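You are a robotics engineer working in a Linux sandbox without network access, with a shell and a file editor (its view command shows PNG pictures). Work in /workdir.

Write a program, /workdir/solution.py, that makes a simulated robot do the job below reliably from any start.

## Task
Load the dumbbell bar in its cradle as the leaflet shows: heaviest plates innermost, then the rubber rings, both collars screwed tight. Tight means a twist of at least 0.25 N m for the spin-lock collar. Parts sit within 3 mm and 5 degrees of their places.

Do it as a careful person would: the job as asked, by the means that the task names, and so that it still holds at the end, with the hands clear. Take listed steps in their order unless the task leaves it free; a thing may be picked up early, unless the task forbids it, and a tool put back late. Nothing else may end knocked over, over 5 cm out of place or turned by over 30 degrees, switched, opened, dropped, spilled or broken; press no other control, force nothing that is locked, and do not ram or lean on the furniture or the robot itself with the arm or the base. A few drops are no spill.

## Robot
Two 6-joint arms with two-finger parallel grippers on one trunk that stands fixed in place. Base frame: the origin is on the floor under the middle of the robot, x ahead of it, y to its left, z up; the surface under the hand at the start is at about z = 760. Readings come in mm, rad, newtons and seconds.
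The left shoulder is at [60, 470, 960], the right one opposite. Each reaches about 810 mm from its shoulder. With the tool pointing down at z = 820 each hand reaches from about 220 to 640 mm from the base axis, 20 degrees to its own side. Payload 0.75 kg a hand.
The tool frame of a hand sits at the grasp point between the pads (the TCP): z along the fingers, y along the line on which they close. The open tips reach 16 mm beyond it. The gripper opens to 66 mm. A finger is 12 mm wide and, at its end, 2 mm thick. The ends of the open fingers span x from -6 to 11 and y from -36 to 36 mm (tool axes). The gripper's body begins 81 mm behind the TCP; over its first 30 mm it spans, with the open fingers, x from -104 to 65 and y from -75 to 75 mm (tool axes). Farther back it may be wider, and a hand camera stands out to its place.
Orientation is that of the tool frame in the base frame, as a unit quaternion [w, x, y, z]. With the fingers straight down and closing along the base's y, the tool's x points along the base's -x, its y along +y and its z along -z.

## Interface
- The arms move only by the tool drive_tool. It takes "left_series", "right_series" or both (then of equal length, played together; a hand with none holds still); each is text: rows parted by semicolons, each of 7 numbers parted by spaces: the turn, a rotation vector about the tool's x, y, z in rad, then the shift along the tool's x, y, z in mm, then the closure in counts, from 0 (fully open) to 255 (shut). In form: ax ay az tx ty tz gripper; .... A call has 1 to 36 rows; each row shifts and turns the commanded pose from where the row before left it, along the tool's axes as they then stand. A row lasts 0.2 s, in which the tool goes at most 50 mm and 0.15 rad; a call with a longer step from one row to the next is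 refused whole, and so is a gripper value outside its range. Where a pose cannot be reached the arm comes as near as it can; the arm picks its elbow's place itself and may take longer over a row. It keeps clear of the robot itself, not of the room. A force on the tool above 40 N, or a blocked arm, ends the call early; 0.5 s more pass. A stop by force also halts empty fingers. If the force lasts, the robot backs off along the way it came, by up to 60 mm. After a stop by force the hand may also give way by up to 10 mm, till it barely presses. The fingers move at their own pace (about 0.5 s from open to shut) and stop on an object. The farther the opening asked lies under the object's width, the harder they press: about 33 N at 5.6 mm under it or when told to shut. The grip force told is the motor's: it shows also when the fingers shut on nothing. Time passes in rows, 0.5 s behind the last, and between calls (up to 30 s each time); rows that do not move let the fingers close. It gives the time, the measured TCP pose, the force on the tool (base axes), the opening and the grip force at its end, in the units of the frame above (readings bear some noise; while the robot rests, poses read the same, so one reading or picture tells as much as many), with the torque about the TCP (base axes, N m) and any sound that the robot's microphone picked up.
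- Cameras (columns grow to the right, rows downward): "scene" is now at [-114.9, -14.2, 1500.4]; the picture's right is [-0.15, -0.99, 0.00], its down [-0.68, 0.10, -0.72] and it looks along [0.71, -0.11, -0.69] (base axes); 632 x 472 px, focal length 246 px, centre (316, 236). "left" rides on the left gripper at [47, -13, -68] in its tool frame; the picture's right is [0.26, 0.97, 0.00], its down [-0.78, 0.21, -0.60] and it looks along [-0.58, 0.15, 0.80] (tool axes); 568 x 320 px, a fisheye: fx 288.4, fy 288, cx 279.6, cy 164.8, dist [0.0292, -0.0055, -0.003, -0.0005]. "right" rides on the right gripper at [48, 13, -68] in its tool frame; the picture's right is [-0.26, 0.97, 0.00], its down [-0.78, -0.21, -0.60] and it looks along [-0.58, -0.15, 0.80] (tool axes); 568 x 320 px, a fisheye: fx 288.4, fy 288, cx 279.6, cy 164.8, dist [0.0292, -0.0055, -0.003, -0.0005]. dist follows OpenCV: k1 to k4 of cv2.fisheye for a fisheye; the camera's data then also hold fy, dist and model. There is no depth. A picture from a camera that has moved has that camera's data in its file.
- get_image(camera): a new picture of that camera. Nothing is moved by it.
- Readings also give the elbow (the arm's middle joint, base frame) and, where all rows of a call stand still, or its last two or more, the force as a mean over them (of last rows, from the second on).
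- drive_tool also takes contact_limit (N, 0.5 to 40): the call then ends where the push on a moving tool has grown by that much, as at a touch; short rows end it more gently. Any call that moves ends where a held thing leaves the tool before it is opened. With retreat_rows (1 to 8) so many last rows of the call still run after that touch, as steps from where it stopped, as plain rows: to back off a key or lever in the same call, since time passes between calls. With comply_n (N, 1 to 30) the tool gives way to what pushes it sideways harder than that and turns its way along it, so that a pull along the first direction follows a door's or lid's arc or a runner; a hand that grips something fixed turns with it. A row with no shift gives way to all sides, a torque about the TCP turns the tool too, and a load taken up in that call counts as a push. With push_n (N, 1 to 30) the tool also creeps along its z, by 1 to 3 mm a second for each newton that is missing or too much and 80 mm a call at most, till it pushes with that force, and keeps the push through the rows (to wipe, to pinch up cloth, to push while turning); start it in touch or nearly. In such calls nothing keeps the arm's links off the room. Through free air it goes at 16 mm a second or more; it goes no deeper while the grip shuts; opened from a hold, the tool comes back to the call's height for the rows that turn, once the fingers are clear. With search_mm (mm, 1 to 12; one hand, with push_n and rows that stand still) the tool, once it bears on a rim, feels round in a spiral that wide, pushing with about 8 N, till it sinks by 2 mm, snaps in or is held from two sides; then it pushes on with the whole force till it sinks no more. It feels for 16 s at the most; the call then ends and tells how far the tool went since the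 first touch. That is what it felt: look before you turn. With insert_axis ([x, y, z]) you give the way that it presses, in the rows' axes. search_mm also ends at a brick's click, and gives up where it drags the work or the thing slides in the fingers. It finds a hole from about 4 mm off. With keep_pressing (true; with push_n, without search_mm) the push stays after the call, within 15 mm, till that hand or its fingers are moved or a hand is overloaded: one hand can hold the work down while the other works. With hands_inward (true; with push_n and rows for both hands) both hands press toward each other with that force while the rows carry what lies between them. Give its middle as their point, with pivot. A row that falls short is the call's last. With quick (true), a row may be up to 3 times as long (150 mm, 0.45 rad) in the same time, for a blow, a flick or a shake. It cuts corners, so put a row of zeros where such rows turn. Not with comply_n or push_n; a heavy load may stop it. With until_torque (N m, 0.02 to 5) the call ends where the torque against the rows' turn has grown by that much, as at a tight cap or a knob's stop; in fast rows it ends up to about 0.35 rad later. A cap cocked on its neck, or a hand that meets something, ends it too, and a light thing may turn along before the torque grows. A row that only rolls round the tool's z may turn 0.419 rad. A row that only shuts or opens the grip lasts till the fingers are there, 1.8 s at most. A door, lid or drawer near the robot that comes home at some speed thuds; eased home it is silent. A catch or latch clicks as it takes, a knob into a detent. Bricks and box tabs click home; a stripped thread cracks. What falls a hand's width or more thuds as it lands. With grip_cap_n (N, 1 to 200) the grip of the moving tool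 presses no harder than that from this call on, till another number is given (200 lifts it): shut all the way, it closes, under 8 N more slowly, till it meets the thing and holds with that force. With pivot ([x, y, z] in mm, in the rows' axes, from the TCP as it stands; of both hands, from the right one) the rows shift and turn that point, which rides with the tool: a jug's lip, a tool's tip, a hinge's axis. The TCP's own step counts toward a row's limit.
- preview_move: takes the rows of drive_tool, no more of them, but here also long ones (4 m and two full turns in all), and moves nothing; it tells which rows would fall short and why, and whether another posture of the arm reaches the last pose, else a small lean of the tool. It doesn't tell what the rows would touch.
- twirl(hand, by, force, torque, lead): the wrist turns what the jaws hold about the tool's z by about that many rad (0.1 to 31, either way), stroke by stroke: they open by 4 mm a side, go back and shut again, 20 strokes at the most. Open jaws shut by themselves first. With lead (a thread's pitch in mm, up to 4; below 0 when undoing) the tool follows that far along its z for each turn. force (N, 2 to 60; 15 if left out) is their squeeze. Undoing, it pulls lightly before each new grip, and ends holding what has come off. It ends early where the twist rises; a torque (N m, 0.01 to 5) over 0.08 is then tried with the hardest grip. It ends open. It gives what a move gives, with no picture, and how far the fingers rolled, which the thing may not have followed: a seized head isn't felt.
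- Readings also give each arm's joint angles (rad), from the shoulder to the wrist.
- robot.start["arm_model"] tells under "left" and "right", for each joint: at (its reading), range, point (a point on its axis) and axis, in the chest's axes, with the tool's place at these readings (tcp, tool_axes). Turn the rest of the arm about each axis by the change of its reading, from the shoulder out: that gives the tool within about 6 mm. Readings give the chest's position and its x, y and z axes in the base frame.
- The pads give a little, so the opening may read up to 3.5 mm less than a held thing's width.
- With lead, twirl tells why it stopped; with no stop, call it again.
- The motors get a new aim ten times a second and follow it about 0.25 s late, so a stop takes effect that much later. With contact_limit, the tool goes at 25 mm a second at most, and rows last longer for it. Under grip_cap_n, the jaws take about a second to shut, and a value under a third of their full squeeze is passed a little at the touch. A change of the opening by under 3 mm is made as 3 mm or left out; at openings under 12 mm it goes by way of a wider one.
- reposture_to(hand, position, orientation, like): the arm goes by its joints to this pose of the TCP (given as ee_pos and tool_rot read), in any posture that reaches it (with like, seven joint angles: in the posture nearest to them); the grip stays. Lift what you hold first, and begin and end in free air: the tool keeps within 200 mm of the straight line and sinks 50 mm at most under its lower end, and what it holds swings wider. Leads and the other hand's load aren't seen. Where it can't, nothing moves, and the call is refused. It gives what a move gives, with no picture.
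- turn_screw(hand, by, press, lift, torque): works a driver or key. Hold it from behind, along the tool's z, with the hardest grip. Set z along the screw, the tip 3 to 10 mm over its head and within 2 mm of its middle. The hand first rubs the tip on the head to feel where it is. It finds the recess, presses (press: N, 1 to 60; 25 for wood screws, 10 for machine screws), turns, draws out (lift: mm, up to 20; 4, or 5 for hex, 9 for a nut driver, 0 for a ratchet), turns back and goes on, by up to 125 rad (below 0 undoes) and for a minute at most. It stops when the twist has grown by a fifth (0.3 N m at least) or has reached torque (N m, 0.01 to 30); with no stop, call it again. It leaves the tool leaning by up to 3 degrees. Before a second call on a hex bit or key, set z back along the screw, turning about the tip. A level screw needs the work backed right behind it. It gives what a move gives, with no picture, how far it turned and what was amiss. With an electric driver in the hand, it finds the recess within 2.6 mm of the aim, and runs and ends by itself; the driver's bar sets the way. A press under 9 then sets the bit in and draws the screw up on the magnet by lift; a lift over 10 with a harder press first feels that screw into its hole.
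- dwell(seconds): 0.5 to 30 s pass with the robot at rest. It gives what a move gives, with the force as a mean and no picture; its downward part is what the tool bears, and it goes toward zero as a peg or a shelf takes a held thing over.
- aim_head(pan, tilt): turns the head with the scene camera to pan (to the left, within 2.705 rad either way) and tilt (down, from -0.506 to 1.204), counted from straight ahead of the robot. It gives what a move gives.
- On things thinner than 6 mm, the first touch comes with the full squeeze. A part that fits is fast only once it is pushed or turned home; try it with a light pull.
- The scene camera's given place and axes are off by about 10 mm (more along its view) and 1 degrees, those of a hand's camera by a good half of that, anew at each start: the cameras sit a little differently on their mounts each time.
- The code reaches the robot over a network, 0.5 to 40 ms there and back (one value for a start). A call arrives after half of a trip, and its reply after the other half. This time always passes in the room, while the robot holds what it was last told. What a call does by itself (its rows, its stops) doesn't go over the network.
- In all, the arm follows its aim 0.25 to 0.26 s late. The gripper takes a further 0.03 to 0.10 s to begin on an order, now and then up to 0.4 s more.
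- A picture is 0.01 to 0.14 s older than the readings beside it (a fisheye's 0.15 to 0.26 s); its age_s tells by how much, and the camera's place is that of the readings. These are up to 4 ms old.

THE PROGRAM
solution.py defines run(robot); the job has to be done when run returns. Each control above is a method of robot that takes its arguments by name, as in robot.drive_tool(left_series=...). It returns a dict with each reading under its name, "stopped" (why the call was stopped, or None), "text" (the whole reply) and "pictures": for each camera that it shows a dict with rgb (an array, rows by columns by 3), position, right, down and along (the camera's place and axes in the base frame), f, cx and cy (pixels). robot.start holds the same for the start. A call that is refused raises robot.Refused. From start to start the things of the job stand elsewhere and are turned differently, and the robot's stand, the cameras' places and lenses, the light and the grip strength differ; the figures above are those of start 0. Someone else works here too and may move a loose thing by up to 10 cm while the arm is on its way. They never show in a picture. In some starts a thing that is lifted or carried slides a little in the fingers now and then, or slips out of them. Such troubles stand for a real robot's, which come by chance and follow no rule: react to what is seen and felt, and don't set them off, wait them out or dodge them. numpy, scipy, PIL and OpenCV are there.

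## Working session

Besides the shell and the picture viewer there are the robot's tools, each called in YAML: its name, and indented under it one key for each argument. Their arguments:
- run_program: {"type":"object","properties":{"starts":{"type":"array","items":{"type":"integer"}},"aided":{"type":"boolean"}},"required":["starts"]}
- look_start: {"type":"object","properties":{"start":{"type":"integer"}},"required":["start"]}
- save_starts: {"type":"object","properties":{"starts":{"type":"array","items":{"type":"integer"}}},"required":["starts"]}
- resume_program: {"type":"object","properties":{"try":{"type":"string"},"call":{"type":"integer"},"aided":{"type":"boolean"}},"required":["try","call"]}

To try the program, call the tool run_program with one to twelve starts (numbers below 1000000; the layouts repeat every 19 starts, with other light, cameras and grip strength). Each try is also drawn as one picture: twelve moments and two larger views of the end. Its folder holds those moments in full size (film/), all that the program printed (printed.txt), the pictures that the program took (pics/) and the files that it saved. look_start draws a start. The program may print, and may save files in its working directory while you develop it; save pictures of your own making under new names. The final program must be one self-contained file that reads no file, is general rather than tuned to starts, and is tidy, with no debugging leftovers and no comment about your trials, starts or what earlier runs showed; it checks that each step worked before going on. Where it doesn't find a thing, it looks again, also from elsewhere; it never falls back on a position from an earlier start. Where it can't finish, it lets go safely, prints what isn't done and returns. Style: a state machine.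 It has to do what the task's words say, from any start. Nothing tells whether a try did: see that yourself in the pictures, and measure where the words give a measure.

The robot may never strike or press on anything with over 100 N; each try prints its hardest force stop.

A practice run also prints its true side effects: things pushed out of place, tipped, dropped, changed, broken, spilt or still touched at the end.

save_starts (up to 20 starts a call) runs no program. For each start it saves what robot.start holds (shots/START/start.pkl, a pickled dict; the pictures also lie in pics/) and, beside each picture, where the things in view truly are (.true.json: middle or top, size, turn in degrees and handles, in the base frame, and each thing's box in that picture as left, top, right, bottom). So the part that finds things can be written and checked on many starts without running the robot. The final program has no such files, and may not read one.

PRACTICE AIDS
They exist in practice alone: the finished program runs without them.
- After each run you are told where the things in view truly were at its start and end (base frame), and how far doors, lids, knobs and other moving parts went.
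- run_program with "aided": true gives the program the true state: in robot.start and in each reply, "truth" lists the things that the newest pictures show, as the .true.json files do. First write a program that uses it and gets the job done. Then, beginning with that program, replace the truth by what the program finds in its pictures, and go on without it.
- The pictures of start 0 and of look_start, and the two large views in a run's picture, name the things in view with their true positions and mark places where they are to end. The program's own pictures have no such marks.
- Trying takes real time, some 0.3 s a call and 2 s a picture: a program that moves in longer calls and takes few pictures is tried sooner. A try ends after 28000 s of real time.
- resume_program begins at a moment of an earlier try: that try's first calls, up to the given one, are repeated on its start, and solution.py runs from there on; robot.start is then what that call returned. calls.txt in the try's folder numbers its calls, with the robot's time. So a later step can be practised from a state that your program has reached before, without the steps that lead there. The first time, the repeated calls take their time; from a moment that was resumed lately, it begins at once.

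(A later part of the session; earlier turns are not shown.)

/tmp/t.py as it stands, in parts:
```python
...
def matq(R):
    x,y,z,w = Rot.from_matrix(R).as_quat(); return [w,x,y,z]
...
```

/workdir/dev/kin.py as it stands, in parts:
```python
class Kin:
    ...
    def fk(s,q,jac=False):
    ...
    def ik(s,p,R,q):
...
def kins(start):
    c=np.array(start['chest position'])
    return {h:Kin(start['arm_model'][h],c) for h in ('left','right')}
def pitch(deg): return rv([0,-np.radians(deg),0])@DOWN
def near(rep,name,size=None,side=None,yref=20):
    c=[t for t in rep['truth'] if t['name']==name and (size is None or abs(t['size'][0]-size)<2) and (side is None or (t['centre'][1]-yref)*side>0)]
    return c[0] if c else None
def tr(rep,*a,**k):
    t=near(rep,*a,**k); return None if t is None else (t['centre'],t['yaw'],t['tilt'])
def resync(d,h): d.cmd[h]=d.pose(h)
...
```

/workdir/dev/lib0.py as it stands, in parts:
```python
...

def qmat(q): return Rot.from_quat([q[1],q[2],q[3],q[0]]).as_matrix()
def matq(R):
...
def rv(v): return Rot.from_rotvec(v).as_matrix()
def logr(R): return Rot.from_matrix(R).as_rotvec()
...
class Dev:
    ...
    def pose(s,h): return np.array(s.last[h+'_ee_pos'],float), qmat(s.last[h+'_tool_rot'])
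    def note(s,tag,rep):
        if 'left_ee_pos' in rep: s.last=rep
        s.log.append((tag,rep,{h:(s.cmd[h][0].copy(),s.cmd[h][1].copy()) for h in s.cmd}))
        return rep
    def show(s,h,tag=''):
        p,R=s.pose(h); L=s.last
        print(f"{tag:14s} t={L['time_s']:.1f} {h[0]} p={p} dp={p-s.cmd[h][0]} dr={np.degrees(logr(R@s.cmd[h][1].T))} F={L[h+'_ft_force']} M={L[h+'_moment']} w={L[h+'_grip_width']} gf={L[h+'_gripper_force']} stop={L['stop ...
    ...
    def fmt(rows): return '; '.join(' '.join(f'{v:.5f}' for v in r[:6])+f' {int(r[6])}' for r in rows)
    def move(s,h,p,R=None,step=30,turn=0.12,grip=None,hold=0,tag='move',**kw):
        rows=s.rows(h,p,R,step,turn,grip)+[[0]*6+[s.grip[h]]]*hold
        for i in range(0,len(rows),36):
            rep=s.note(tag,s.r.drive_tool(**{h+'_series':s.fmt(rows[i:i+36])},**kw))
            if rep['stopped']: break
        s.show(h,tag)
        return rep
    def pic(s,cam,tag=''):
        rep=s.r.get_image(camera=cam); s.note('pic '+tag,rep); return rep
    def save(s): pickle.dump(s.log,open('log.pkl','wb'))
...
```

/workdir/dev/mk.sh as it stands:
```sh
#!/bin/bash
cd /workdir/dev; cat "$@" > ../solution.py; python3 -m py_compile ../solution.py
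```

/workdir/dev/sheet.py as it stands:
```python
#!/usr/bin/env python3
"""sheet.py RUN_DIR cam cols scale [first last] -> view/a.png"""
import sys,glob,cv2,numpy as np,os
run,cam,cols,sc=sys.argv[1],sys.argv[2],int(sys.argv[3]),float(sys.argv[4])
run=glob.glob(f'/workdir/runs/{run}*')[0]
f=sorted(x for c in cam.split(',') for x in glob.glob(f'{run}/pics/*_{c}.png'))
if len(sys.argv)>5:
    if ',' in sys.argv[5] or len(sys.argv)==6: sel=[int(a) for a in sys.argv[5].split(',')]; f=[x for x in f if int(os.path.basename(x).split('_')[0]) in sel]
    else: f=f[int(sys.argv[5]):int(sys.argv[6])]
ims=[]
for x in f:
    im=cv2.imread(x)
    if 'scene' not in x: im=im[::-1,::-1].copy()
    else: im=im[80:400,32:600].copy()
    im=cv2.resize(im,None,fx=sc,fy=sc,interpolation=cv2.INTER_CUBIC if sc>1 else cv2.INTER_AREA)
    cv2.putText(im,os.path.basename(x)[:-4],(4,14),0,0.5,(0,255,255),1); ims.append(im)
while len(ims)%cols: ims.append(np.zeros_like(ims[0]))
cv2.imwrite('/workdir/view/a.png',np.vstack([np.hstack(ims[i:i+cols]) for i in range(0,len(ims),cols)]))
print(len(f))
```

run_program:
  starts: [0]
  aided: true

```text
start 0: the program ran to its end; ended at 91 s after 45 calls; force stops 0; side effects: db red right is still touched; picture: runs/005_start0/film.png
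truly, at the start (base frame, mm): change plate middle [348.0, 327.0, 815.0], turned 88.0 degrees; change plate middle [348.0, 235.0, 833.0], turned 87.0 degrees; rubber ring middle [349.0, 189.0, 794.0], turned 88.0 degrees; change plate middle [349.0, 143.0, 803.0], turned 88.0 degrees; change plate middle [349.0, 97.0, 825.0], turned 87.0 degrees; change plate middle [355.0, -65.0, 825.0], turned 172.0 degrees; rubber ring middle [355.0, -111.0, 794.0], turned 172.0 degrees; change plate middle [355.0, -157.0, 803.0], turned 172.0 degrees; change plate middle [355.0, -203.0, 833.0], turned 170.0 degrees; change plate middle [355.0, -295.0, 815.0], turned 172.0 degrees; spin-lock collar middle [348.0, 281.0, 796.0], turned -89.0 degrees; spin-lock collar middle [355.0, -249.0, 796.0], turned -91.0 degrees; plate holder middle [358.0, -180.0, 797.0], turned -90.0 degrees; dumbbell bar middle [525.0, 20.0, 850.0], turned -90.0 degrees; plate holder middle [352.0, 212.0, 797.0], turned -90.0 degrees; loading cradle middle [525.0, 20.0, 812.0], turned -90.0 degrees
truly, at the end (base frame, mm): change plate middle [348.0, 327.0, 815.0], turned 88.0 degrees; change plate middle [348.0, 235.0, 833.0], turned 87.0 degrees; rubber ring middle [349.0, 189.0, 794.0], turned 88.0 degrees; change plate middle [349.0, 143.0, 803.0], turned 88.0 degrees; change plate middle [349.0, 97.0, 825.0], turned 87.0 degrees; change plate middle [355.0, -68.0, 826.0], turned 174.0 degrees; rubber ring middle [355.0, -114.0, 794.0], turned -178.0 degrees; change plate middle [355.0, -160.0, 804.0], turned 179.0 degrees; change plate middle [521.0, -198.0, 848.0], turned 168.0 degrees; change plate middle [355.0, -298.0, 816.0], turned 178.0 degrees; spin-lock collar middle [348.0, 281.0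, 796.0], turned -89.0 degrees; spin-lock collar middle [354.0, -252.0, 796.0], turned -92.0 degrees; plate holder middle [357.0, -183.0, 797.0], turned -90.0 degrees; table box left latch middle [637.0, -377.0, 879.0], turned to 148.0 degrees (shut 0.0, open 150.0); dumbbell bar middle [525.0, 20.0, 850.0], turned -90.0 degrees; loading cradle middle [525.0, 20.0, 812.0], turned -90.0 degrees
truly, parts that move: table box left latch turns from 0 (shut) to 150 (open) degrees: 148 at the start, 148 to 148 on the way, 148 at the end
   3.6 -6.5 -8.2 -1.9 -2. ] [-2.58 -0.43 -1.02]
[  0.8 -13.2  -1.7 -11.7   0.5   5.4] [-1.66 -0.17 -8.34]
--- dither slow load 0
[  0.5  -4.9  -4.7 -12.5   0.8   4.5] [-2.2  -0.29 -5.04]
[ 0.6 -7.3 -4.9 -6.5  1.8 -2.2] [-1.7  -0.68 -5.93]
[ 2.4 -5.6  1.1 -9.3 -1.9 -0.3] [-0.29 -0.75 -3.27]
[ 3.  -6.5 -5.9 -6.3  1.9  2. ] [-1.12 -1.87 -5.88]
[  4.   -6.9   1.8 -13.   -1.6  11.8] [-0.05 -1.08 -4.  ]
move           t=41.9 r p=[ 516.  -199.7  985.4] dp=[ -1.    0.3 -14.6] dr=[-0.87  1.54  0.09] F=[-0.1, 0.6, -3.7] M=[0.06, -0.15, 0.09] w=65.9 gf=0.1 stop=None
move           t=44.2 r p=[ 326.8 -201.8  941.4] dp=[ 1.8  1.2 -1.6] dr=[ 0.03  0.31 -0.11] F=[4.2, 5.5, -1.9] M=[0.2, 0.06, 0.07] w=42.8 gf=0.1 stop=None
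move           t=46.3 r p=[ 347.7 -200.4  885.6] dp=[0.7 2.6 6.6] dr=[ 0.87 -0.28 -0.09] F=[-0.5, 1.4, 3.1] M=[-0.11, 0.01, -0.14] w=42.8 gf=0.0 stop=None
move           t=48.0 r p=[ 347.8 -200.7  885.1] dp=[0.8 2.3 6.1] dr=[ 0.3  -0.28  0.57] F=[-2.2, -1.2, 5.7] M=[-0.06, 0.01, 0.03] w=10.1 gf=33.2 stop=None
move           t=50.8 r p=[ 342.3 -207.8  969.1] dp=[ -4.7  -4.8 -19.9] dr=[-2.    1.86 -0.51] F=[1.9, 1.2, -14.6] M=[0.11, -0.03, 0.14] w=10.1 gf=32.8 stop=None
move           t=52.5 r p=[ 511.5 -205.1  987.7] dp=[ -5.5  -5.1 -12.3] dr=[-0.55  1.9  -0.53] F=[-7.9, -6.4, -11.0] M=[0.01, -0.11, 0.08] w=10.1 gf=33.3 stop=None
move           t=53.6 r p=[ 514.6 -192.1  914.9] dp=[-2.4 -2.1 -5.1] dr=[ 0.13  1.39 -0.8 ] F=[1.0, 0.7, -6.1] M=[-0.07, 0.27, -0.1] w=10.1 gf=32.8 stop=None
--- steps, load 1
1 [  4.6 -35.7  -0.4 -17.8  -5.2  10.7] [  4.6 -35.2  -0.5 -19.1  -8.2  12.3]
-1 [  2.5  -4.  -21.9 -33.9 -12.9   7.9] [  1.7  -4.8 -20.9 -30.4 -12.2   4.7]
1 [  4.3 -63.9  -3.  -15.    1.   11.6] [  3.9 -63.3  -3.  -16.   -2.8  10.9]
-1 [  1.7  -3.9 -23.1 -27.9  -9.    6. ] [  2.2  -4.1 -23.6 -26.6  -5.6   4.6]
--- dither fast load 1
[  0.9 -27.3  -7.1 -22.9  -7.2  11.2] [ -5.3   -2.4  -18.78]
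[  1.8 -26.5 -14.3 -19.6  -5.    3.9] [ -6.17  -4.   -20.58]
[  2.4 -31.2 -15.9 -17.5  -6.5   1.9] [ -6.39  -5.02 -23.57]
[  1.2 -31.2 -10.2 -23.7  -8.4   6.7] [ -6.26  -3.47 -21.98]
[  3.1 -30.1 -11.4 -22.   -9.7   5.8] [ -5.95  -4.8  -21.83]
--- dither slow load 1
[  1.8 -28.5  -6.3 -26.9 -14.2  12.1] [ -5.82  -3.5  -19.79]
[  5.4 -34.4 -10.9 -23.   -3.    8.1] [ -4.77  -4.66 -23.6 ]
[  5.  -22.3 -14.  -19.5  -4.9   1.6] [ -5.01  -5.31 -18.17]
[  3.9 -33.8 -10.  -25.9  -5.7  11.9] [ -5.57  -4.1  -23.2 ]
[  1.5 -19.7 -11.2 -20.6  -6.6   8.8] [ -5.47  -3.25 -16.02]
```

```bash
cd /workdir/runs/005_start0; grep -v '^move' printed.txt | cut -c1-220
```

```text
--- steps, load 0
1 [  0.6 -19.7   4.8   5.4   2.7  -6.3] [  0.3 -18.3   4.3  -1.3   0.5  -5.7]
-1 [  0.4   7.   -7.8 -18.2  -7.1   5.1] [  0.    6.4  -6.4 -15.9  -6.9   3.3]
1 [  1.4 -20.    4.4  -0.4   5.9  -2.7] [ -0.  -19.1   3.4  -0.6   2.3  -5.2]
-1 [  0.4   7.   -8.6 -18.7  -5.4   8.9] [  0.7   5.9  -5.6 -20.1  -6.8  10.9]
--- dither fast load 0
[  1.  -13.9   2.8  -8.8  -1.    2.8] [-0.5   0.04 -7.03]
[ 1.2 -8.7 -3.2 -1.9  0.9 -6.4] [-0.73 -1.11 -5.8 ]
[  0.1   0.4  -2.4 -11.1   0.1   2.7] [-1.54  0.26 -1.35]
[-1.   3.6 -6.5 -8.2 -1.9 -2. ] [-2.58 -0.43 -1.02]
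[  0.8 -13.2  -1.7 -11.7   0.5   5.4] [-1.66 -0.17 -8.34]
--- dither slow load 0
[  0.5  -4.9  -4.7 -12.5   0.8   4.5] [-2.2  -0.29 -5.04]
[ 0.6 -7.3 -4.9 -6.5  1.8 -2.2] [-1.7  -0.68 -5.93]
[ 2.4 -5.6  1.1 -9.3 -1.9 -0.3] [-0.29 -0.75 -3.27]
[ 3.  -6.5 -5.9 -6.3  1.9  2. ] [-1.12 -1.87 -5.88]
[  4.   -6.9   1.8 -13.   -1.6  11.8] [-0.05 -1.08 -4.  ]
--- steps, load 1
1 [  4.6 -35.7  -0.4 -17.8  -5.2  10.7] [  4.6 -35.2  -0.5 -19.1  -8.2  12.3]
-1 [  2.5  -4.  -21.9 -33.9 -12.9   7.9] [  1.7  -4.8 -20.9 -30.4 -12.2   4.7]
1 [  4.3 -63.9  -3.  -15.    1.   11.6] [  3.9 -63.3  -3.  -16.   -2.8  10.9]
-1 [  1.7  -3.9 -23.1 -27.9  -9.    6. ] [  2.2  -4.1 -23.6 -26.6  -5.6   4.6]
--- dither fast load 1
[  0.9 -27.3  -7.1 -22.9  -7.2  11.2] [ -5.3   -2.4  -18.78]
[  1.8 -26.5 -14.3 -19.6  -5.    3.9] [ -6.17  -4.   -20.58]
[  2.4 -31.2 -15.9 -17.5  -6.5   1.9] [ -6.39  -5.02 -23.57]
[  1.2 -31.2 -10.2 -23.7  -8.4   6.7] [ -6.26  -3.47 -21.98]
[  3.1 -30.1 -11.4 -22.   -9.7   5.8] [ -5.95  -4.8  -21.83]
--- dither slow load 1
[  1.8 -28.5  -6.3 -26.9 -14.2  12.1] [ -5.82  -3.5  -19.79]
[  5.4 -34.4 -10.9 -23.   -3.    8.1] [ -4.77  -4.66 -23.6 ]
[  5.  -22.3 -14.  -19.5  -4.9   1.6] [ -5.01  -5.31 -18.17]
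[  3.9 -33.8 -10.  -25.9  -5.7  11.9] [ -5.57  -4.1  -23.2 ]
[  1.5 -19.7 -11.2 -20.6  -6.6   8.8] [ -5.47  -3.25 -16.02]
```

```bash
cd /workdir/dev && python3 - <<'EOF'
s=open('lib0.py').read()
s=s.replace("def qmat(q)","_OUT=open('out.txt','w')\ndef print(*a):\n    _OUT.write(' '.join(str(x) for x in a)+'\\n'); _OUT.flush()\ndef qmat(q)",1)
open('lib0.py','w').write(s)
EOF
cat >> kin.py <<'EOF'
def nudge(d,h,dp,dw=(0,0,0),step=30,hold=0,grip=None,tag='nudge',show=False,**kw):
    p,R=d.cmd[h]
    rows=d.rows(h,p+dp,rv(dw)@R,step,0.12,grip)+[[0]*6+[d.grip[h]]]*hold
    rep=d.note(tag,d.r.drive_tool(**{h+'_series':d.fmt(rows)},**kw))
    if show: d.show(h,tag)
    return rep
def pt(d,h,loc):
    p,R=d.pose(h); return p+R@loc
def extra(rep):
    return [l for l in rep['text'].split('\n') if not l.startswith(('left_','right_','chest','head','time_s','left joints','right joints'))]
EOF
cat > e4.py <<'EOF'
def run(robot):
    d=Dev(robot); h='right'; K=kins(robot.start); k=K[h]
    try:
        R=pitch(35)
        C=np.array(near(robot.start,'change plate',128,-1)['centre'])
        d.move(h,C+[-30,0,110],R,hold=2,grip=90)
        d.move(h,C+[-8,0,44],R,step=12,hold=2)
        d.move(h,d.cmd[h][0],R,grip=255,hold=4)
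        d.move(h,d.cmd[h][0]+[0,0,130],R,step=15,hold=3)
        d.move(h,[517,-190,1000],R)
        for off in [(0,0),(2,0),(0,2),(-2,0),(0,-2),(3.5,0),(0,3.5),(-3.5,0),(0,-3.5)]:
            d.move(h,[517,-180,960],R,step=10); d.move(h,[517,-175,915],R,step=10)
            nudge(d,h,[0,0,0],logr(R@d.pose(h)[1].T))
            r=d.pic(h); p,Rm=d.pose(h); c=np.array(tr(r,'change plate',128,-1)[0]); loc=Rm.T@(c-p)
            print('=== off',off,'loc',loc)
            T=np.array([525+off[0],0,850+off[1]])
            for y in (-162,-152,-145,-140,-136):
                T[1]=y; nudge(d,h,T-pt(d,h,loc),step=5); print('  ',pt(d,h,loc)-T)
            r=d.pic(h); print('true',tr(r,'change plate',128,-1))
            for i in range(4):
                nudge(d,h,[0,4,0],step=4); print('   push',pt(d,h,loc),d.last[h+'_ft_force'],d.last['stopped'])
            r=d.pic(h); print('true',tr(r,'change plate',128,-1),tr(r,'dumbbell bar'),tr(r,'loading cradle'))
            nudge(d,h,[0,-45,0],step=6)
    finally: d.save()
EOF
./mk.sh lib0.py kin.py e4.py
```

```text
(no output)
```

run_program:
  starts: [0]
  aided: true

```text
start 0: the program ran to its end; ended at 144 s after 149 calls; force stops 1, the hardest at 40 N; side effects: db red right is still touched; picture: runs/006_start0/film.png
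truly, at the start (base frame, mm): change plate middle [348.0, 327.0, 815.0], turned 88.0 degrees; change plate middle [348.0, 235.0, 833.0], turned 87.0 degrees; rubber ring middle [349.0, 189.0, 794.0], turned 88.0 degrees; change plate middle [349.0, 143.0, 803.0], turned 88.0 degrees; change plate middle [349.0, 97.0, 825.0], turned 87.0 degrees; change plate middle [355.0, -65.0, 825.0], turned 172.0 degrees; rubber ring middle [355.0, -111.0, 794.0], turned 172.0 degrees; change plate middle [355.0, -157.0, 803.0], turned 172.0 degrees; change plate middle [355.0, -203.0, 833.0], turned 170.0 degrees; change plate middle [355.0, -295.0, 815.0], turned 172.0 degrees; spin-lock collar middle [348.0, 281.0, 796.0], turned -89.0 degrees; spin-lock collar middle [355.0, -249.0, 796.0], turned -91.0 degrees; plate holder middle [358.0, -180.0, 797.0], turned -90.0 degrees; dumbbell bar middle [525.0, 20.0, 850.0], turned -90.0 degrees; plate holder middle [352.0, 212.0, 797.0], turned -90.0 degrees; loading cradle middle [525.0, 20.0, 812.0], turned -90.0 degrees
truly, at the end (base frame, mm): change plate middle [348.0, 327.0, 815.0], turned 88.0 degrees; change plate middle [348.0, 235.0, 833.0], turned 87.0 degrees; rubber ring middle [349.0, 189.0, 794.0], turned 88.0 degrees; change plate middle [349.0, 143.0, 803.0], turned 88.0 degrees; change plate middle [349.0, 97.0, 825.0], turned 87.0 degrees; change plate middle [355.0, -68.0, 826.0], turned 174.0 degrees; rubber ring middle [355.0, -114.0, 794.0], turned -178.0 degrees; change plate middle [355.0, -160.0, 804.0], turned 179.0 degrees; change plate middle [525.0, -157.0, 825.0], turned 179.0 degrees; change plate middle [355.0, -298.0, 816.0], turned 178.0 degrees; spin-lock collar middle [348.0, 281.0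, 796.0], turned -89.0 degrees; spin-lock collar middle [354.0, -252.0, 796.0], turned -91.0 degrees; dumbbell bar middle [525.0, 21.0, 850.0], turned -91.0 degrees; loading cradle middle [525.0, 20.0, 812.0], turned -90.0 degrees; plate holder middle [357.0, -183.0, 797.0], turned -90.0 degrees; table box left latch middle [637.0, -377.0, 879.0], turned to 148.0 degrees (shut 0.0, open 150.0)
truly, parts that move: table box left latch turns from 0 (shut) to 150 (open) degrees: 148 at the start, 148 to 148 on the way, 148 at the end
```

```bash
cd /workdir/runs/006_start0; grep -v '^move' out.txt | cut -c1-220 | awk '/===/{print;n=0;next}{n++; if(n>=4)print}'
```

```text
=== off (0, 0) loc [20.92 -2.03 46.82]
   [ 0.53 -0.28 -0.2 ]
   [ 0.33  0.11 -0.09]
true ([525.0, -136.0, 850.0], 71.0, 90)
   push [ 525.82 -132.18  849.71] [-8.4, -8.7, -10.0] None
   push [ 525.92 -130.38  849.72] [-8.3, -9.5, -9.7] None
   push [ 527.11 -130.26  849.62] [-11.9, -11.8, -7.7] None
   push [ 528.7  -130.36  850.14] [-12.5, -13.6, -7.0] None
true ([527.0, -130.0, 850.0], -166.0, 89) ([526.0, 20.0, 850.0], -90.0, 2) ([525.0, 20.0, 812.0], -90.0, 0)
=== off (2, 0) loc [24.22 -2.75 27.06]
   [-0.2   0.31 -0.4 ]
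   [ 2.21 -1.99  0.01]
true ([532.0, -137.0, 850.0], 179.0, 90)
   push [ 529.42 -134.76  849.51] [-9.3, -8.1, -9.6] None
   push [ 531.   -134.62  849.24] [-10.1, -10.9, -7.9] None
   push [ 531.78 -134.47  848.82] [-13.6, -13.7, -6.5] None
   push [ 532.41 -134.47  848.76] [-15.6, -15.8, -5.2] None
true ([535.0, -133.0, 848.0], -177.0, 89) ([525.0, 20.0, 850.0], -89.0, 2) ([525.0, 20.0, 812.0], -90.0, 0)
=== off (0, 2) loc [25.33 -3.   21.57]
   [-0.49 -0.23 -0.85]
   [ 1.9  -2.35 -0.04]
true ([531.0, -137.0, 851.0], 179.0, 90)
   push [ 527.4  -134.15  851.46] [-9.0, -8.1, -9.9] None
   push [ 528.72 -134.33  851.01] [-11.5, -10.7, -8.2] None
   push [ 530.06 -134.39  850.45] [-12.1, -12.6, -7.0] None
   push [ 531.21 -134.12  849.62] [-12.8, -14.7, -7.7] None
true ([535.0, -133.0, 848.0], -178.0, 89) ([525.0, 20.0, 850.0], -89.0, 0) ([525.0, 20.0, 812.0], -90.0, 0)
=== off (-2, 0) loc [23.95 -2.67 19.96]
   [ 0.1   0.03 -0.31]
   [ 2.29 -2.85 -0.41]
true ([528.0, -138.0, 848.0], 179.0, 90)
   push [ 525.19 -134.99  849.4 ] [-8.0, -8.5, -8.8] None
   push [ 526.21 -133.24  849.64] [-10.8, -10.5, -7.8] None
   push [ 526.51 -133.19  849.66] [-14.4, -13.1, -5.6] None
   push [ 527.89 -133.13  849.44] [-16.1, -17.3, -3.8] None
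true ([530.0, -132.0, 848.0], -178.0, 89) ([525.0, 21.0, 850.0], -89.0, 0) ([525.0, 20.0, 812.0], -90.0, 0)
=== off (0, -2) loc [25.08 -3.3  16.78]
   [ 0.47 -1.02 -0.  ]
   [ 1.43 -1.6  -0.12]
true ([528.0, -136.0, 848.0], 179.0, 90)
   push [ 525.88 -133.14  847.71] [-8.9, -8.8, -9.0] None
   push [ 527.05 -133.39  847.69] [-13.6, -13.1, -5.9] None
   push [ 527.98 -133.06  847.66] [-17.2, -16.9, -3.3] None
   push [ 528.28 -133.07  847.74] [-20.0, -18.9, -2.1] None
true ([529.0, -132.0, 847.0], -179.0, 89) ([525.0, 21.0, 850.0], -89.0, 0) ([525.0, 20.0, 812.0], -90.0, 0)
=== off (3.5, 0) loc [25.64 -2.9  12.51]
   [1.51 0.09 0.74]
   [ 0.18 -0.47 -0.92]
true ([530.0, -136.0, 848.0], 179.0, 90)
   push [ 528.97 -133.23  848.38] [-9.0, -10.2, -8.8] None
   push [ 530.22 -133.64  848.03] [-10.2, -11.2, -7.8] None
   push [ 531.7  -133.65  847.66] [-11.2, -13.7, -8.6] None
   push [ 532.69 -133.76  847.64] [-14.8, -15.6, -6.3] None
true ([534.0, -133.0, 847.0], 180.0, 89) ([526.0, 21.0, 850.0], -90.0, 0) ([525.0, 20.0, 812.0], -90.0, 0)
=== off (0, 3.5) loc [25.23 -3.55 10.55]
   [ 1.39 -1.53 -0.12]
   [-1.    0.46 -0.53]
true ([526.0, -134.0, 852.0], 179.0, 90)
   push [ 524.69 -132.33  852.78] [-9.6, -8.5, -8.8] None
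   push [ 525.33 -132.07  851.85] [-11.7, -11.8, -7.0] None
   push [ 526.36 -131.48  851.29] [-13.0, -14.0, -7.1] None
   push [ 527.1  -131.46  851.51] [-16.8, -17.5, -4.7] None
true ([528.0, -130.0, 850.0], -180.0, 89) ([525.0, 21.0, 850.0], -89.0, 0) ([525.0, 20.0, 812.0], -90.0, 0)
=== off (-3.5, 0) loc [25.2  -3.42  7.21]
   [ 2.47 -2.21 -0.17]
   [ 1.87 -2.44  0.34]
true ([526.0, -137.0, 847.0], 179.0, 90)
   push [ 524.29 -135.05  850.  ] [-7.1, -9.1, -7.5] None
   push [ 525.24 -133.49  849.75] [-9.2, -10.8, -7.4] None
   push [ 526.3  -133.62  848.61] [-10.1, -11.8, -8.2] None
   push [ 528.05 -133.71  847.77] [-10.4, -14.5, -7.5] None
true ([531.0, -133.0, 844.0], 179.0, 89) ([526.0, 21.0, 850.0], -90.0, 0) ([525.0, 20.0, 812.0], -90.0, 0)
=== off (0, -3.5) loc [25.51 -3.75  7.1 ]
   [ 1.64 -2.64 -0.24]
   [0.16 1.37 0.37]
true ([528.0, -133.0, 844.0], 179.0, 90)
   push [ 526.21 -133.68  845.9 ] [-9.6, -9.1, -9.0] None
   push [ 527.6  -133.72  846.14] [-11.9, -12.1, -4.9] None
   push [ 529.56 -133.73  846.3 ] [-14.9, -15.3, -4.5] None
   push [ 530.16 -133.56  846.32] [-19.2, -19.5, -1.8] None
true ([532.0, -132.0, 843.0], 180.0, 89) ([525.0, 21.0, 850.0], -89.0, 1) ([525.0, 20.0, 812.0], -90.0, 0)
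```

```bash
cd /workdir/runs; ls 006_start0/pics | grep right.png | head -8; python3 -c "
import cv2,numpy as np,glob
def L(f): return cv2.imread(f)[::-1,::-1]
a=L('004_start0/pics/026_right.png')[190:320,0:340]
b=L('004_start0/pics/012_right.png')[120:320,330:568]
c=L('003_start0/pics/015_right.png')[230:320,90:350]
f=sorted(glob.glob('006_start0/pics/*_right.png'))
d=L(f[2])[190:320,50:390]; e=L(f[3])[190:320,50:390]
z=lambda x,s: cv2.resize(x,None,fx=s,fy=s,interpolation=cv2.INTER_CUBIC)
out=np.zeros((1400,1900,3),np.uint8)
for im,(y,x) in [(z(a,3),(0,0)),(z(b,3.6),(0,1030)),(z(d,3),(400,0)),(z(e,3),(800,0)),(z(c,3.3),(750,1030))]:
    out[y:y+im.shape[0],x:x+im.shape[1]]=im
cv2.imwrite('/workdir/view/a.png',out[:1200])
"
```

```text
000_right.png
011_right.png
018_right.png
023_right.png
029_right.png
036_right.png
042_right.png
048_right.png
```

View /workdir/view/a.png

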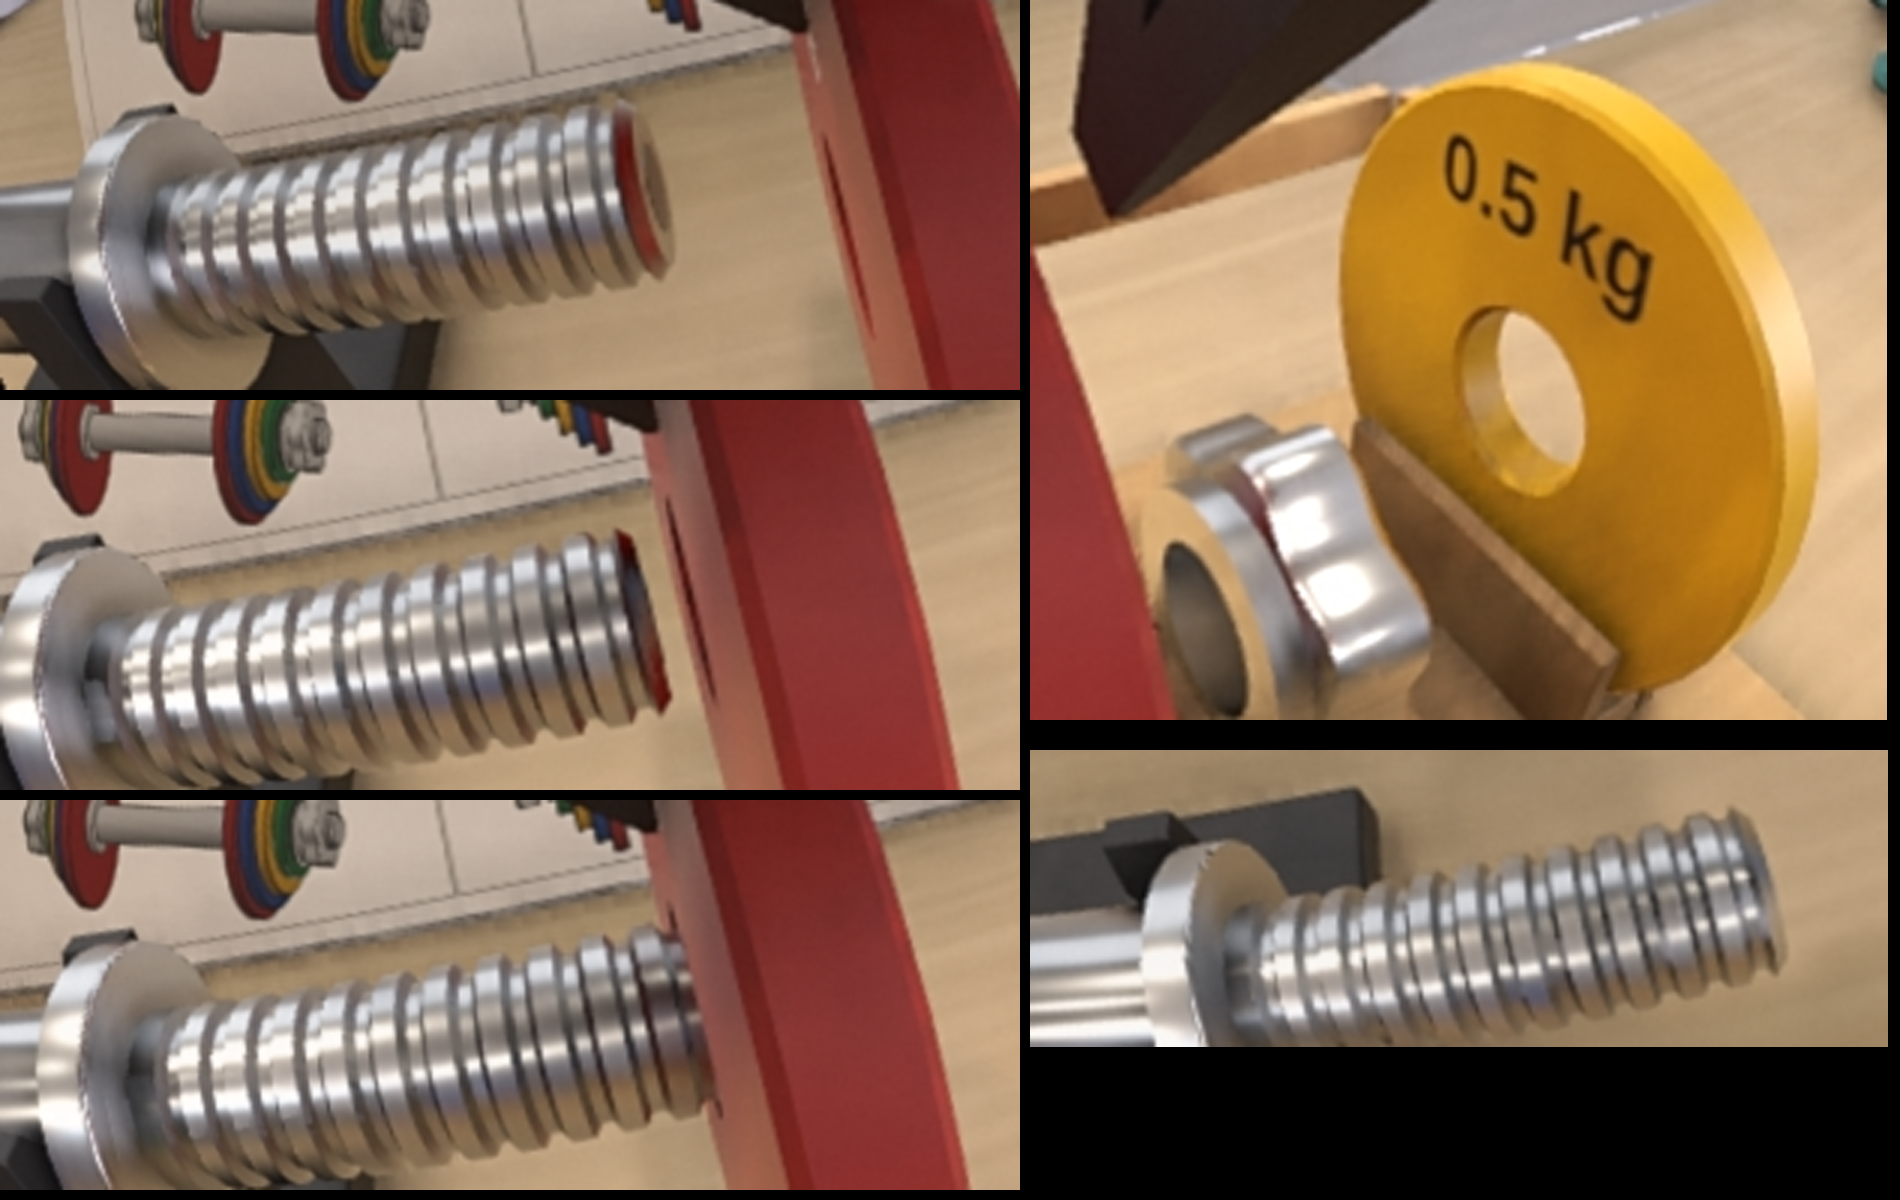

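```bash
cd /workdir/runs/006_start0; cat > /workdir/dev/lg.py <<'EOF'
#!/usr/bin/env python3
"""lg.py RUN hand first last"""
import sys,glob,pickle,numpy as np
from scipy.spatial.transform import Rotation as Rot
np.set_printoptions(precision=1,suppress=True,linewidth=200)
L=pickle.load(open(glob.glob(f'/workdir/runs/{sys.argv[1]}*')[0]+'/log.pkl','rb')); h=sys.argv[2]
for i,(tag,r,c) in list(enumerate(L))[int(sys.argv[3]):int(sys.argv[4])]:
    if h+'_ee_pos' not in r: continue
    q=r[h+'_tool_rot']; R=Rot.from_quat(q[1:]+q[:1]).as_matrix(); p=np.array(r[h+'_ee_pos'])
    ex=[l for l in r['text'].split('\n') if not l.startswith(('left_','right_','chest','head','time_s','left joints','right joints'))]
    print(i+1,tag,p,'dp',p-c[h][0],'y',np.degrees(R[:,1])[[0,2]],'F',r[h+'_ft_force'],'M',r[h+'_moment'],r[h+'_grip_width'],r['stopped'] or '',*ex)
EOF
chmod +x /workdir/dev/lg.py; /workdir/dev/lg.py 006 right 8 27
```

```text
10 nudge [ 512.9 -161.8  897.9] dp [ -6.1  -4.8 -14.1] y [-0.2 -0.5] F [-7.9, -7.4, -9.2] M [0.11, 0.02, 0.12] 10.1 
11 nudge [ 516.2 -150.2  900.9] dp [ -5.6  -5.5 -13.6] y [ 0.1 -0.7] F [-7.8, -8.2, -8.8] M [0.05, -0.05, 0.11] 10.1 
12 nudge [ 515.4 -142.1  900. ] dp [ -5.9  -5.2 -14. ] y [-0.2 -0.8] F [-7.8, -7.9, -9.5] M [0.06, -0.03, 0.14] 10.1 
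13 nudge [ 516.2 -137.6  900.2] dp [ -5.3  -5.5 -14.2] y [-0.1 -0.8] F [-7.3, -7.2, -9.8] M [0.04, -0.01, 0.14] 10.1 
14 nudge [ 516.  -133.2  900.3] dp [ -5.   -5.4 -14.3] y [-0.2 -0.8] F [-8.6, -7.7, -9.0] M [0.07, -0.07, 0.15] 10.1 
16 nudge [ 516.5 -129.4  900.1] dp [ -4.5  -5.6 -14.5] y [-0.1 -0.9] F [-8.4, -8.7, -10.0] M [0.03, -0.04, 0.15] 10.1 
17 nudge [ 516.6 -127.4  900.1] dp [ -4.4  -7.6 -14.5] y [-0.  -1.1] F [-8.3, -9.5, -9.7] M [-0.03, 0.01, 0.1] 10.1 
18 nudge [ 517.9 -127.   900. ] dp [ -3.1 -11.2 -14.6] y [ 0.3 -1.3] F [-11.9, -11.8, -7.7] M [-0.07, 0.07, 0.12] 10.1 
19 nudge [ 519.5 -126.7  900.5] dp [ -1.5 -14.9 -14.1] y [ 0.5 -1.8] F [-12.5, -13.6, -7.0] M [-0.12, 0.14, 0.14] 10.1 
21 nudge [ 512.5 -153.2  875.8] dp [ -8.5   3.6 -38.8] y [-0.2 -1.7] F [14.6, 16.7, -12.8] M [0.12, 0.16, -0.13] 10.1 
22 move [ 511.1 -162.9  876.1] dp [ -5.9  17.1 -83.9] y [-0.  -2.9] F [-2.0, -2.0, 0.3] M [-0.24, 0.32, -0.15] 10.1 stopped in row 5 (right hand): the force on the tool passed its limit at 40 N (the readings are from after the stop); the commanded pose is now the measured one stops so far: 1, the hardest at 40 N stopped in row 5 (right hand): the force on the tool passed its limit at 40 N (the readings are from after the stop); the commanded pose is now the measured one
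23 move [ 528.6 -161.2  864.7] dp [ 11.6  13.8 -50.3] y [-0.7 -1.9] F [0.5, -2.5, 20.7] M [-0.54, 0.08, -0.17] 10.1  stops so far: 1, the hardest at 40 N
24 nudge [ 527.5 -161.8  860. ] dp [ 10.5  13.2 -55. ] y [-0.3 -0.7] F [-0.4, -3.8, 20.4] M [-0.58, -0.11, 0.03] 10.4  stops so far: 1, the hardest at 40 N
26 nudge [ 523.5 -164.3  860. ] dp [  2.5   7.7 -81. ] y [ 1. -1.] F [-3.5, -6.7, 1.1] M [-0.08, -0.33, 0.15] 10.1  stops so far: 1, the hardest at 40 N
27 nudge [ 520.6 -140.3  870.2] dp [-10.   16.1 -96.6] y [ 0.8 -1.3] F [-7.7, -7.9, -9.1] M [0.07, -0.17, 0.15] 10.1  stops so far: 1, the hardest at 40 N
```

```bash
cd /workdir/dev
cat lib0.py kin.py > /tmp/t.py; cat >> /tmp/t.py <<'EOF'
L=pickle.load(open('/workdir/runs/006_start0/log.pkl','rb'))
import sys
for tag,r,c in L[8:21]:
    p=np.array(r.get('right_ee_pos',[0,0,0])); sys.stdout.write(f"{tag} {tr(r,'change plate',128,-1)} {p}\n")
EOF
python3 /tmp/t.py
cat >> kin.py <<'EOF'
KP=np.array([60,200,230,50,100,30.])
def qcmd(d,k,h): return k.ik(*d.cmd[h],np.array(d.last[h+'_joint angles']))[0]
def qmeas(d,k,h): return k.ik(*d.pose(h),np.array(d.last[h+'_joint angles']))[0]
def preload(k,q,loc,F):
    p,R,J,_=k.fk(q,True); J[:3]/=1000
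    dq=np.zeros(7); dq[k.j]=J.T@np.r_[F,np.cross(R@loc/1000,F)]/KP
    return dq
def jstep(d,k,h,q,n=1,hold=0,tag='jstep',**kw):
    p,R=k.fk(q); p0,R0=d.cmd[h]
    n=max(n,int(np.linalg.norm(p-p0)/20)+1,int(np.linalg.norm(logr(R@R0.T))/0.1)+1)
    rows=d.rows(h,p,R,n=n)+[[0]*6+[d.grip[h]]]*hold
    rep=d.note(tag,d.r.drive_tool(**{h+'_series':d.fmt(rows)},**kw))
    if 'commanded pose is now' in rep['text']: resync(d,h)
    return rep
def sync(d,h,p,R):
    d.cmd[h]=(np.array(p,float),R)
    return d.note('reposture',d.r.reposture_to(hand=h,position=[float(x) for x in p],orientation=[float(x) for x in matq(R)]))
EOF
cat > e5.py <<'EOF'
def run(robot):
    d=Dev(robot); h='right'; K=kins(robot.start); k=K[h]
    try:
        R=pitch(35); D=93
        C=np.array(near(robot.start,'change plate',D,-1)['centre'])
        sync(d,h,C+[-20,0,190],R); d.show(h,'sync'); print(extra(d.last))
        print(robot.preview_move(right_series='0 0 0 5 0 0 0')['text'])
        d.move(h,C+[-30,0,110],R,hold=2,grip=110)
        d.move(h,C+[-8,0,32],R,step=12,hold=2)
        d.move(h,d.cmd[h][0],R,grip=255,hold=4)
        d.move(h,d.cmd[h][0]+[0,0,130],R,step=15,hold=3)
        d.move(h,[517,-290,980],R)
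        d.pic('scene')
        for off in [(0,0),(1.5,0),(0,1.5),(-1.5,0),(0,-1.5),(3,0),(0,3),(-3,0),(0,-3)]:
            d.move(h,[517,-185,950],R,step=10); d.move(h,[517,-175,905],R,step=10)
            nudge(d,h,[0,0,0],logr(R@d.pose(h)[1].T))
            T=np.array([525+off[0],0,850+off[1]]); locs=[]
            for y in (-165,-157,-150,-144,-139,-135):
                p,Rm=d.pose(h); locs.append(Rm.T@(np.array(tr(d.last,'change plate',D,-1)[0])-p)); loc=np.mean(locs,0)
                T[1]=y; nudge(d,h,T-pt(d,h,loc),step=5)
            print('=== off',off,'loc',loc,'err',pt(d,h,loc)-T)
            eq=qcmd(d,k,h)-qmeas(d,k,h); R0=d.pose(h)[1]; print('eq',eq*1000)
            for f in (2,3,4,4,5,5,6,6,6,6):
                T[1]=max(pt(d,h,loc)[1],-133)
                q,_=k.ik(T-R0@loc,R0,d.last[h+'_joint angles'])
                jstep(d,k,h,q+eq+preload(k,q,loc,np.array([0,f,0.])))
                print('   f',f,pt(d,h,loc),tr(d.last,'change plate',D,-1),tr(d.last,'dumbbell bar'),d.last['stopped'] or '')
                if pt(d,h,loc)[1]>-118: break
            if off==(0,0): d.pic(h)
            for i in range(8):
                T[1]=pt(d,h,loc)[1]-6
                q,_=k.ik(T-R0@loc,R0,d.last[h+'_joint angles'])
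                jstep(d,k,h,q+eq+preload(k,q,loc,np.array([0,-5,0.]))+np.array([0,-.03,0,.015,0,0,0]))
                if pt(d,h,loc)[1]<-140: break
            print('   back',i,pt(d,h,loc),tr(d.last,'change plate',D,-1),tr(d.last,'dumbbell bar'),d.last['stopped'] or '')
            nudge(d,h,[0,-25,0],step=6)
    finally: d.save()
EOF
./mk.sh lib0.py kin.py e5.py
```

```text
pic  ([523.0, -180.0, 853.0], 72.0, 91) [0 0 0]
nudge ([522.0, -164.0, 848.0], 79.0, 91) [ 512.9 -161.8  897.9]
nudge ([526.0, -153.0, 851.0], 73.0, 91) [ 516.2 -150.2  900.9]
nudge ([525.0, -145.0, 850.0], 73.0, 91) [ 515.4 -142.1  900. ]
nudge ([526.0, -140.0, 850.0], 73.0, 91) [ 516.2 -137.6  900.2]
nudge ([525.0, -136.0, 850.0], 71.0, 90) [ 516.  -133.2  900.3]
pic  ([525.0, -136.0, 850.0], 71.0, 90) [0 0 0]
nudge ([526.0, -132.0, 850.0], 71.0, 90) [ 516.5 -129.4  900.1]
nudge ([526.0, -130.0, 850.0], 87.0, 90) [ 516.6 -127.4  900.1]
nudge ([526.0, -130.0, 850.0], -168.0, 90) [ 517.9 -127.   900. ]
nudge ([527.0, -130.0, 850.0], -166.0, 89) [ 519.5 -126.7  900.5]
pic  ([527.0, -130.0, 850.0], -166.0, 89) [0 0 0]
nudge ([516.0, -156.0, 825.0], -180.0, 90) [ 512.5 -153.2  875.8]
```

run_program:
  starts: [0]
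  aided: true

```text
start 0: the program ran to its end; ended at 160 s after 158 calls; force stops 0; side effects: db yellow right is still touched; picture: runs/007_start0/film.png
truly, at the start (base frame, mm): change plate middle [348.0, 327.0, 815.0], turned 88.0 degrees; change plate middle [348.0, 235.0, 833.0], turned 87.0 degrees; rubber ring middle [349.0, 189.0, 794.0], turned 88.0 degrees; change plate middle [349.0, 143.0, 803.0], turned 88.0 degrees; change plate middle [349.0, 97.0, 825.0], turned 87.0 degrees; change plate middle [355.0, -65.0, 825.0], turned 172.0 degrees; rubber ring middle [355.0, -111.0, 794.0], turned 172.0 degrees; change plate middle [355.0, -157.0, 803.0], turned 172.0 degrees; change plate middle [355.0, -203.0, 833.0], turned 170.0 degrees; change plate middle [355.0, -295.0, 815.0], turned 172.0 degrees; spin-lock collar middle [348.0, 281.0, 796.0], turned -89.0 degrees; spin-lock collar middle [355.0, -249.0, 796.0], turned -91.0 degrees; plate holder middle [358.0, -180.0, 797.0], turned -90.0 degrees; dumbbell bar middle [525.0, 20.0, 850.0], turned -90.0 degrees; plate holder middle [352.0, 212.0, 797.0], turned -90.0 degrees; loading cradle middle [525.0, 20.0, 812.0], turned -90.0 degrees
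truly, at the end (base frame, mm): change plate middle [348.0, 327.0, 815.0], turned 88.0 degrees; change plate middle [348.0, 235.0, 833.0], turned 87.0 degrees; rubber ring middle [349.0, 189.0, 794.0], turned 88.0 degrees; change plate middle [349.0, 143.0, 803.0], turned 88.0 degrees; change plate middle [349.0, 97.0, 825.0], turned 87.0 degrees; change plate middle [355.0, -67.0, 826.0], turned -179.0 degrees; rubber ring middle [355.0, -113.0, 794.0], turned -177.0 degrees; change plate middle [355.0, -159.0, 804.0], turned -180.0 degrees; change plate middle [355.0, -205.0, 834.0], turned -178.0 degrees; change plate middle [534.0, -174.0, 841.0], turned -155.0 degrees; spin-lock collar middle [348.0, 281.0, 796.0], turned -89.0 degrees; spin-lock collar middle [354.0, -251.0, 796.0], turned -91.0 degrees; plate holder middle [357.0, -182.0, 797.0], turned -90.0 degrees; dumbbell bar middle [525.0, 20.0, 850.0], turned -90.0 degrees; loading cradle middle [525.0, 20.0, 812.0], turned -90.0 degrees; table box left latch middle [637.0, -377.0, 879.0], turned to 148.0 degrees (shut 0.0, open 150.0)
truly, parts that move: table box left latch turns from 0 (shut) to 150 (open) degrees: 148 at the start, 148 to 148 on the way, 148 at the end
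```

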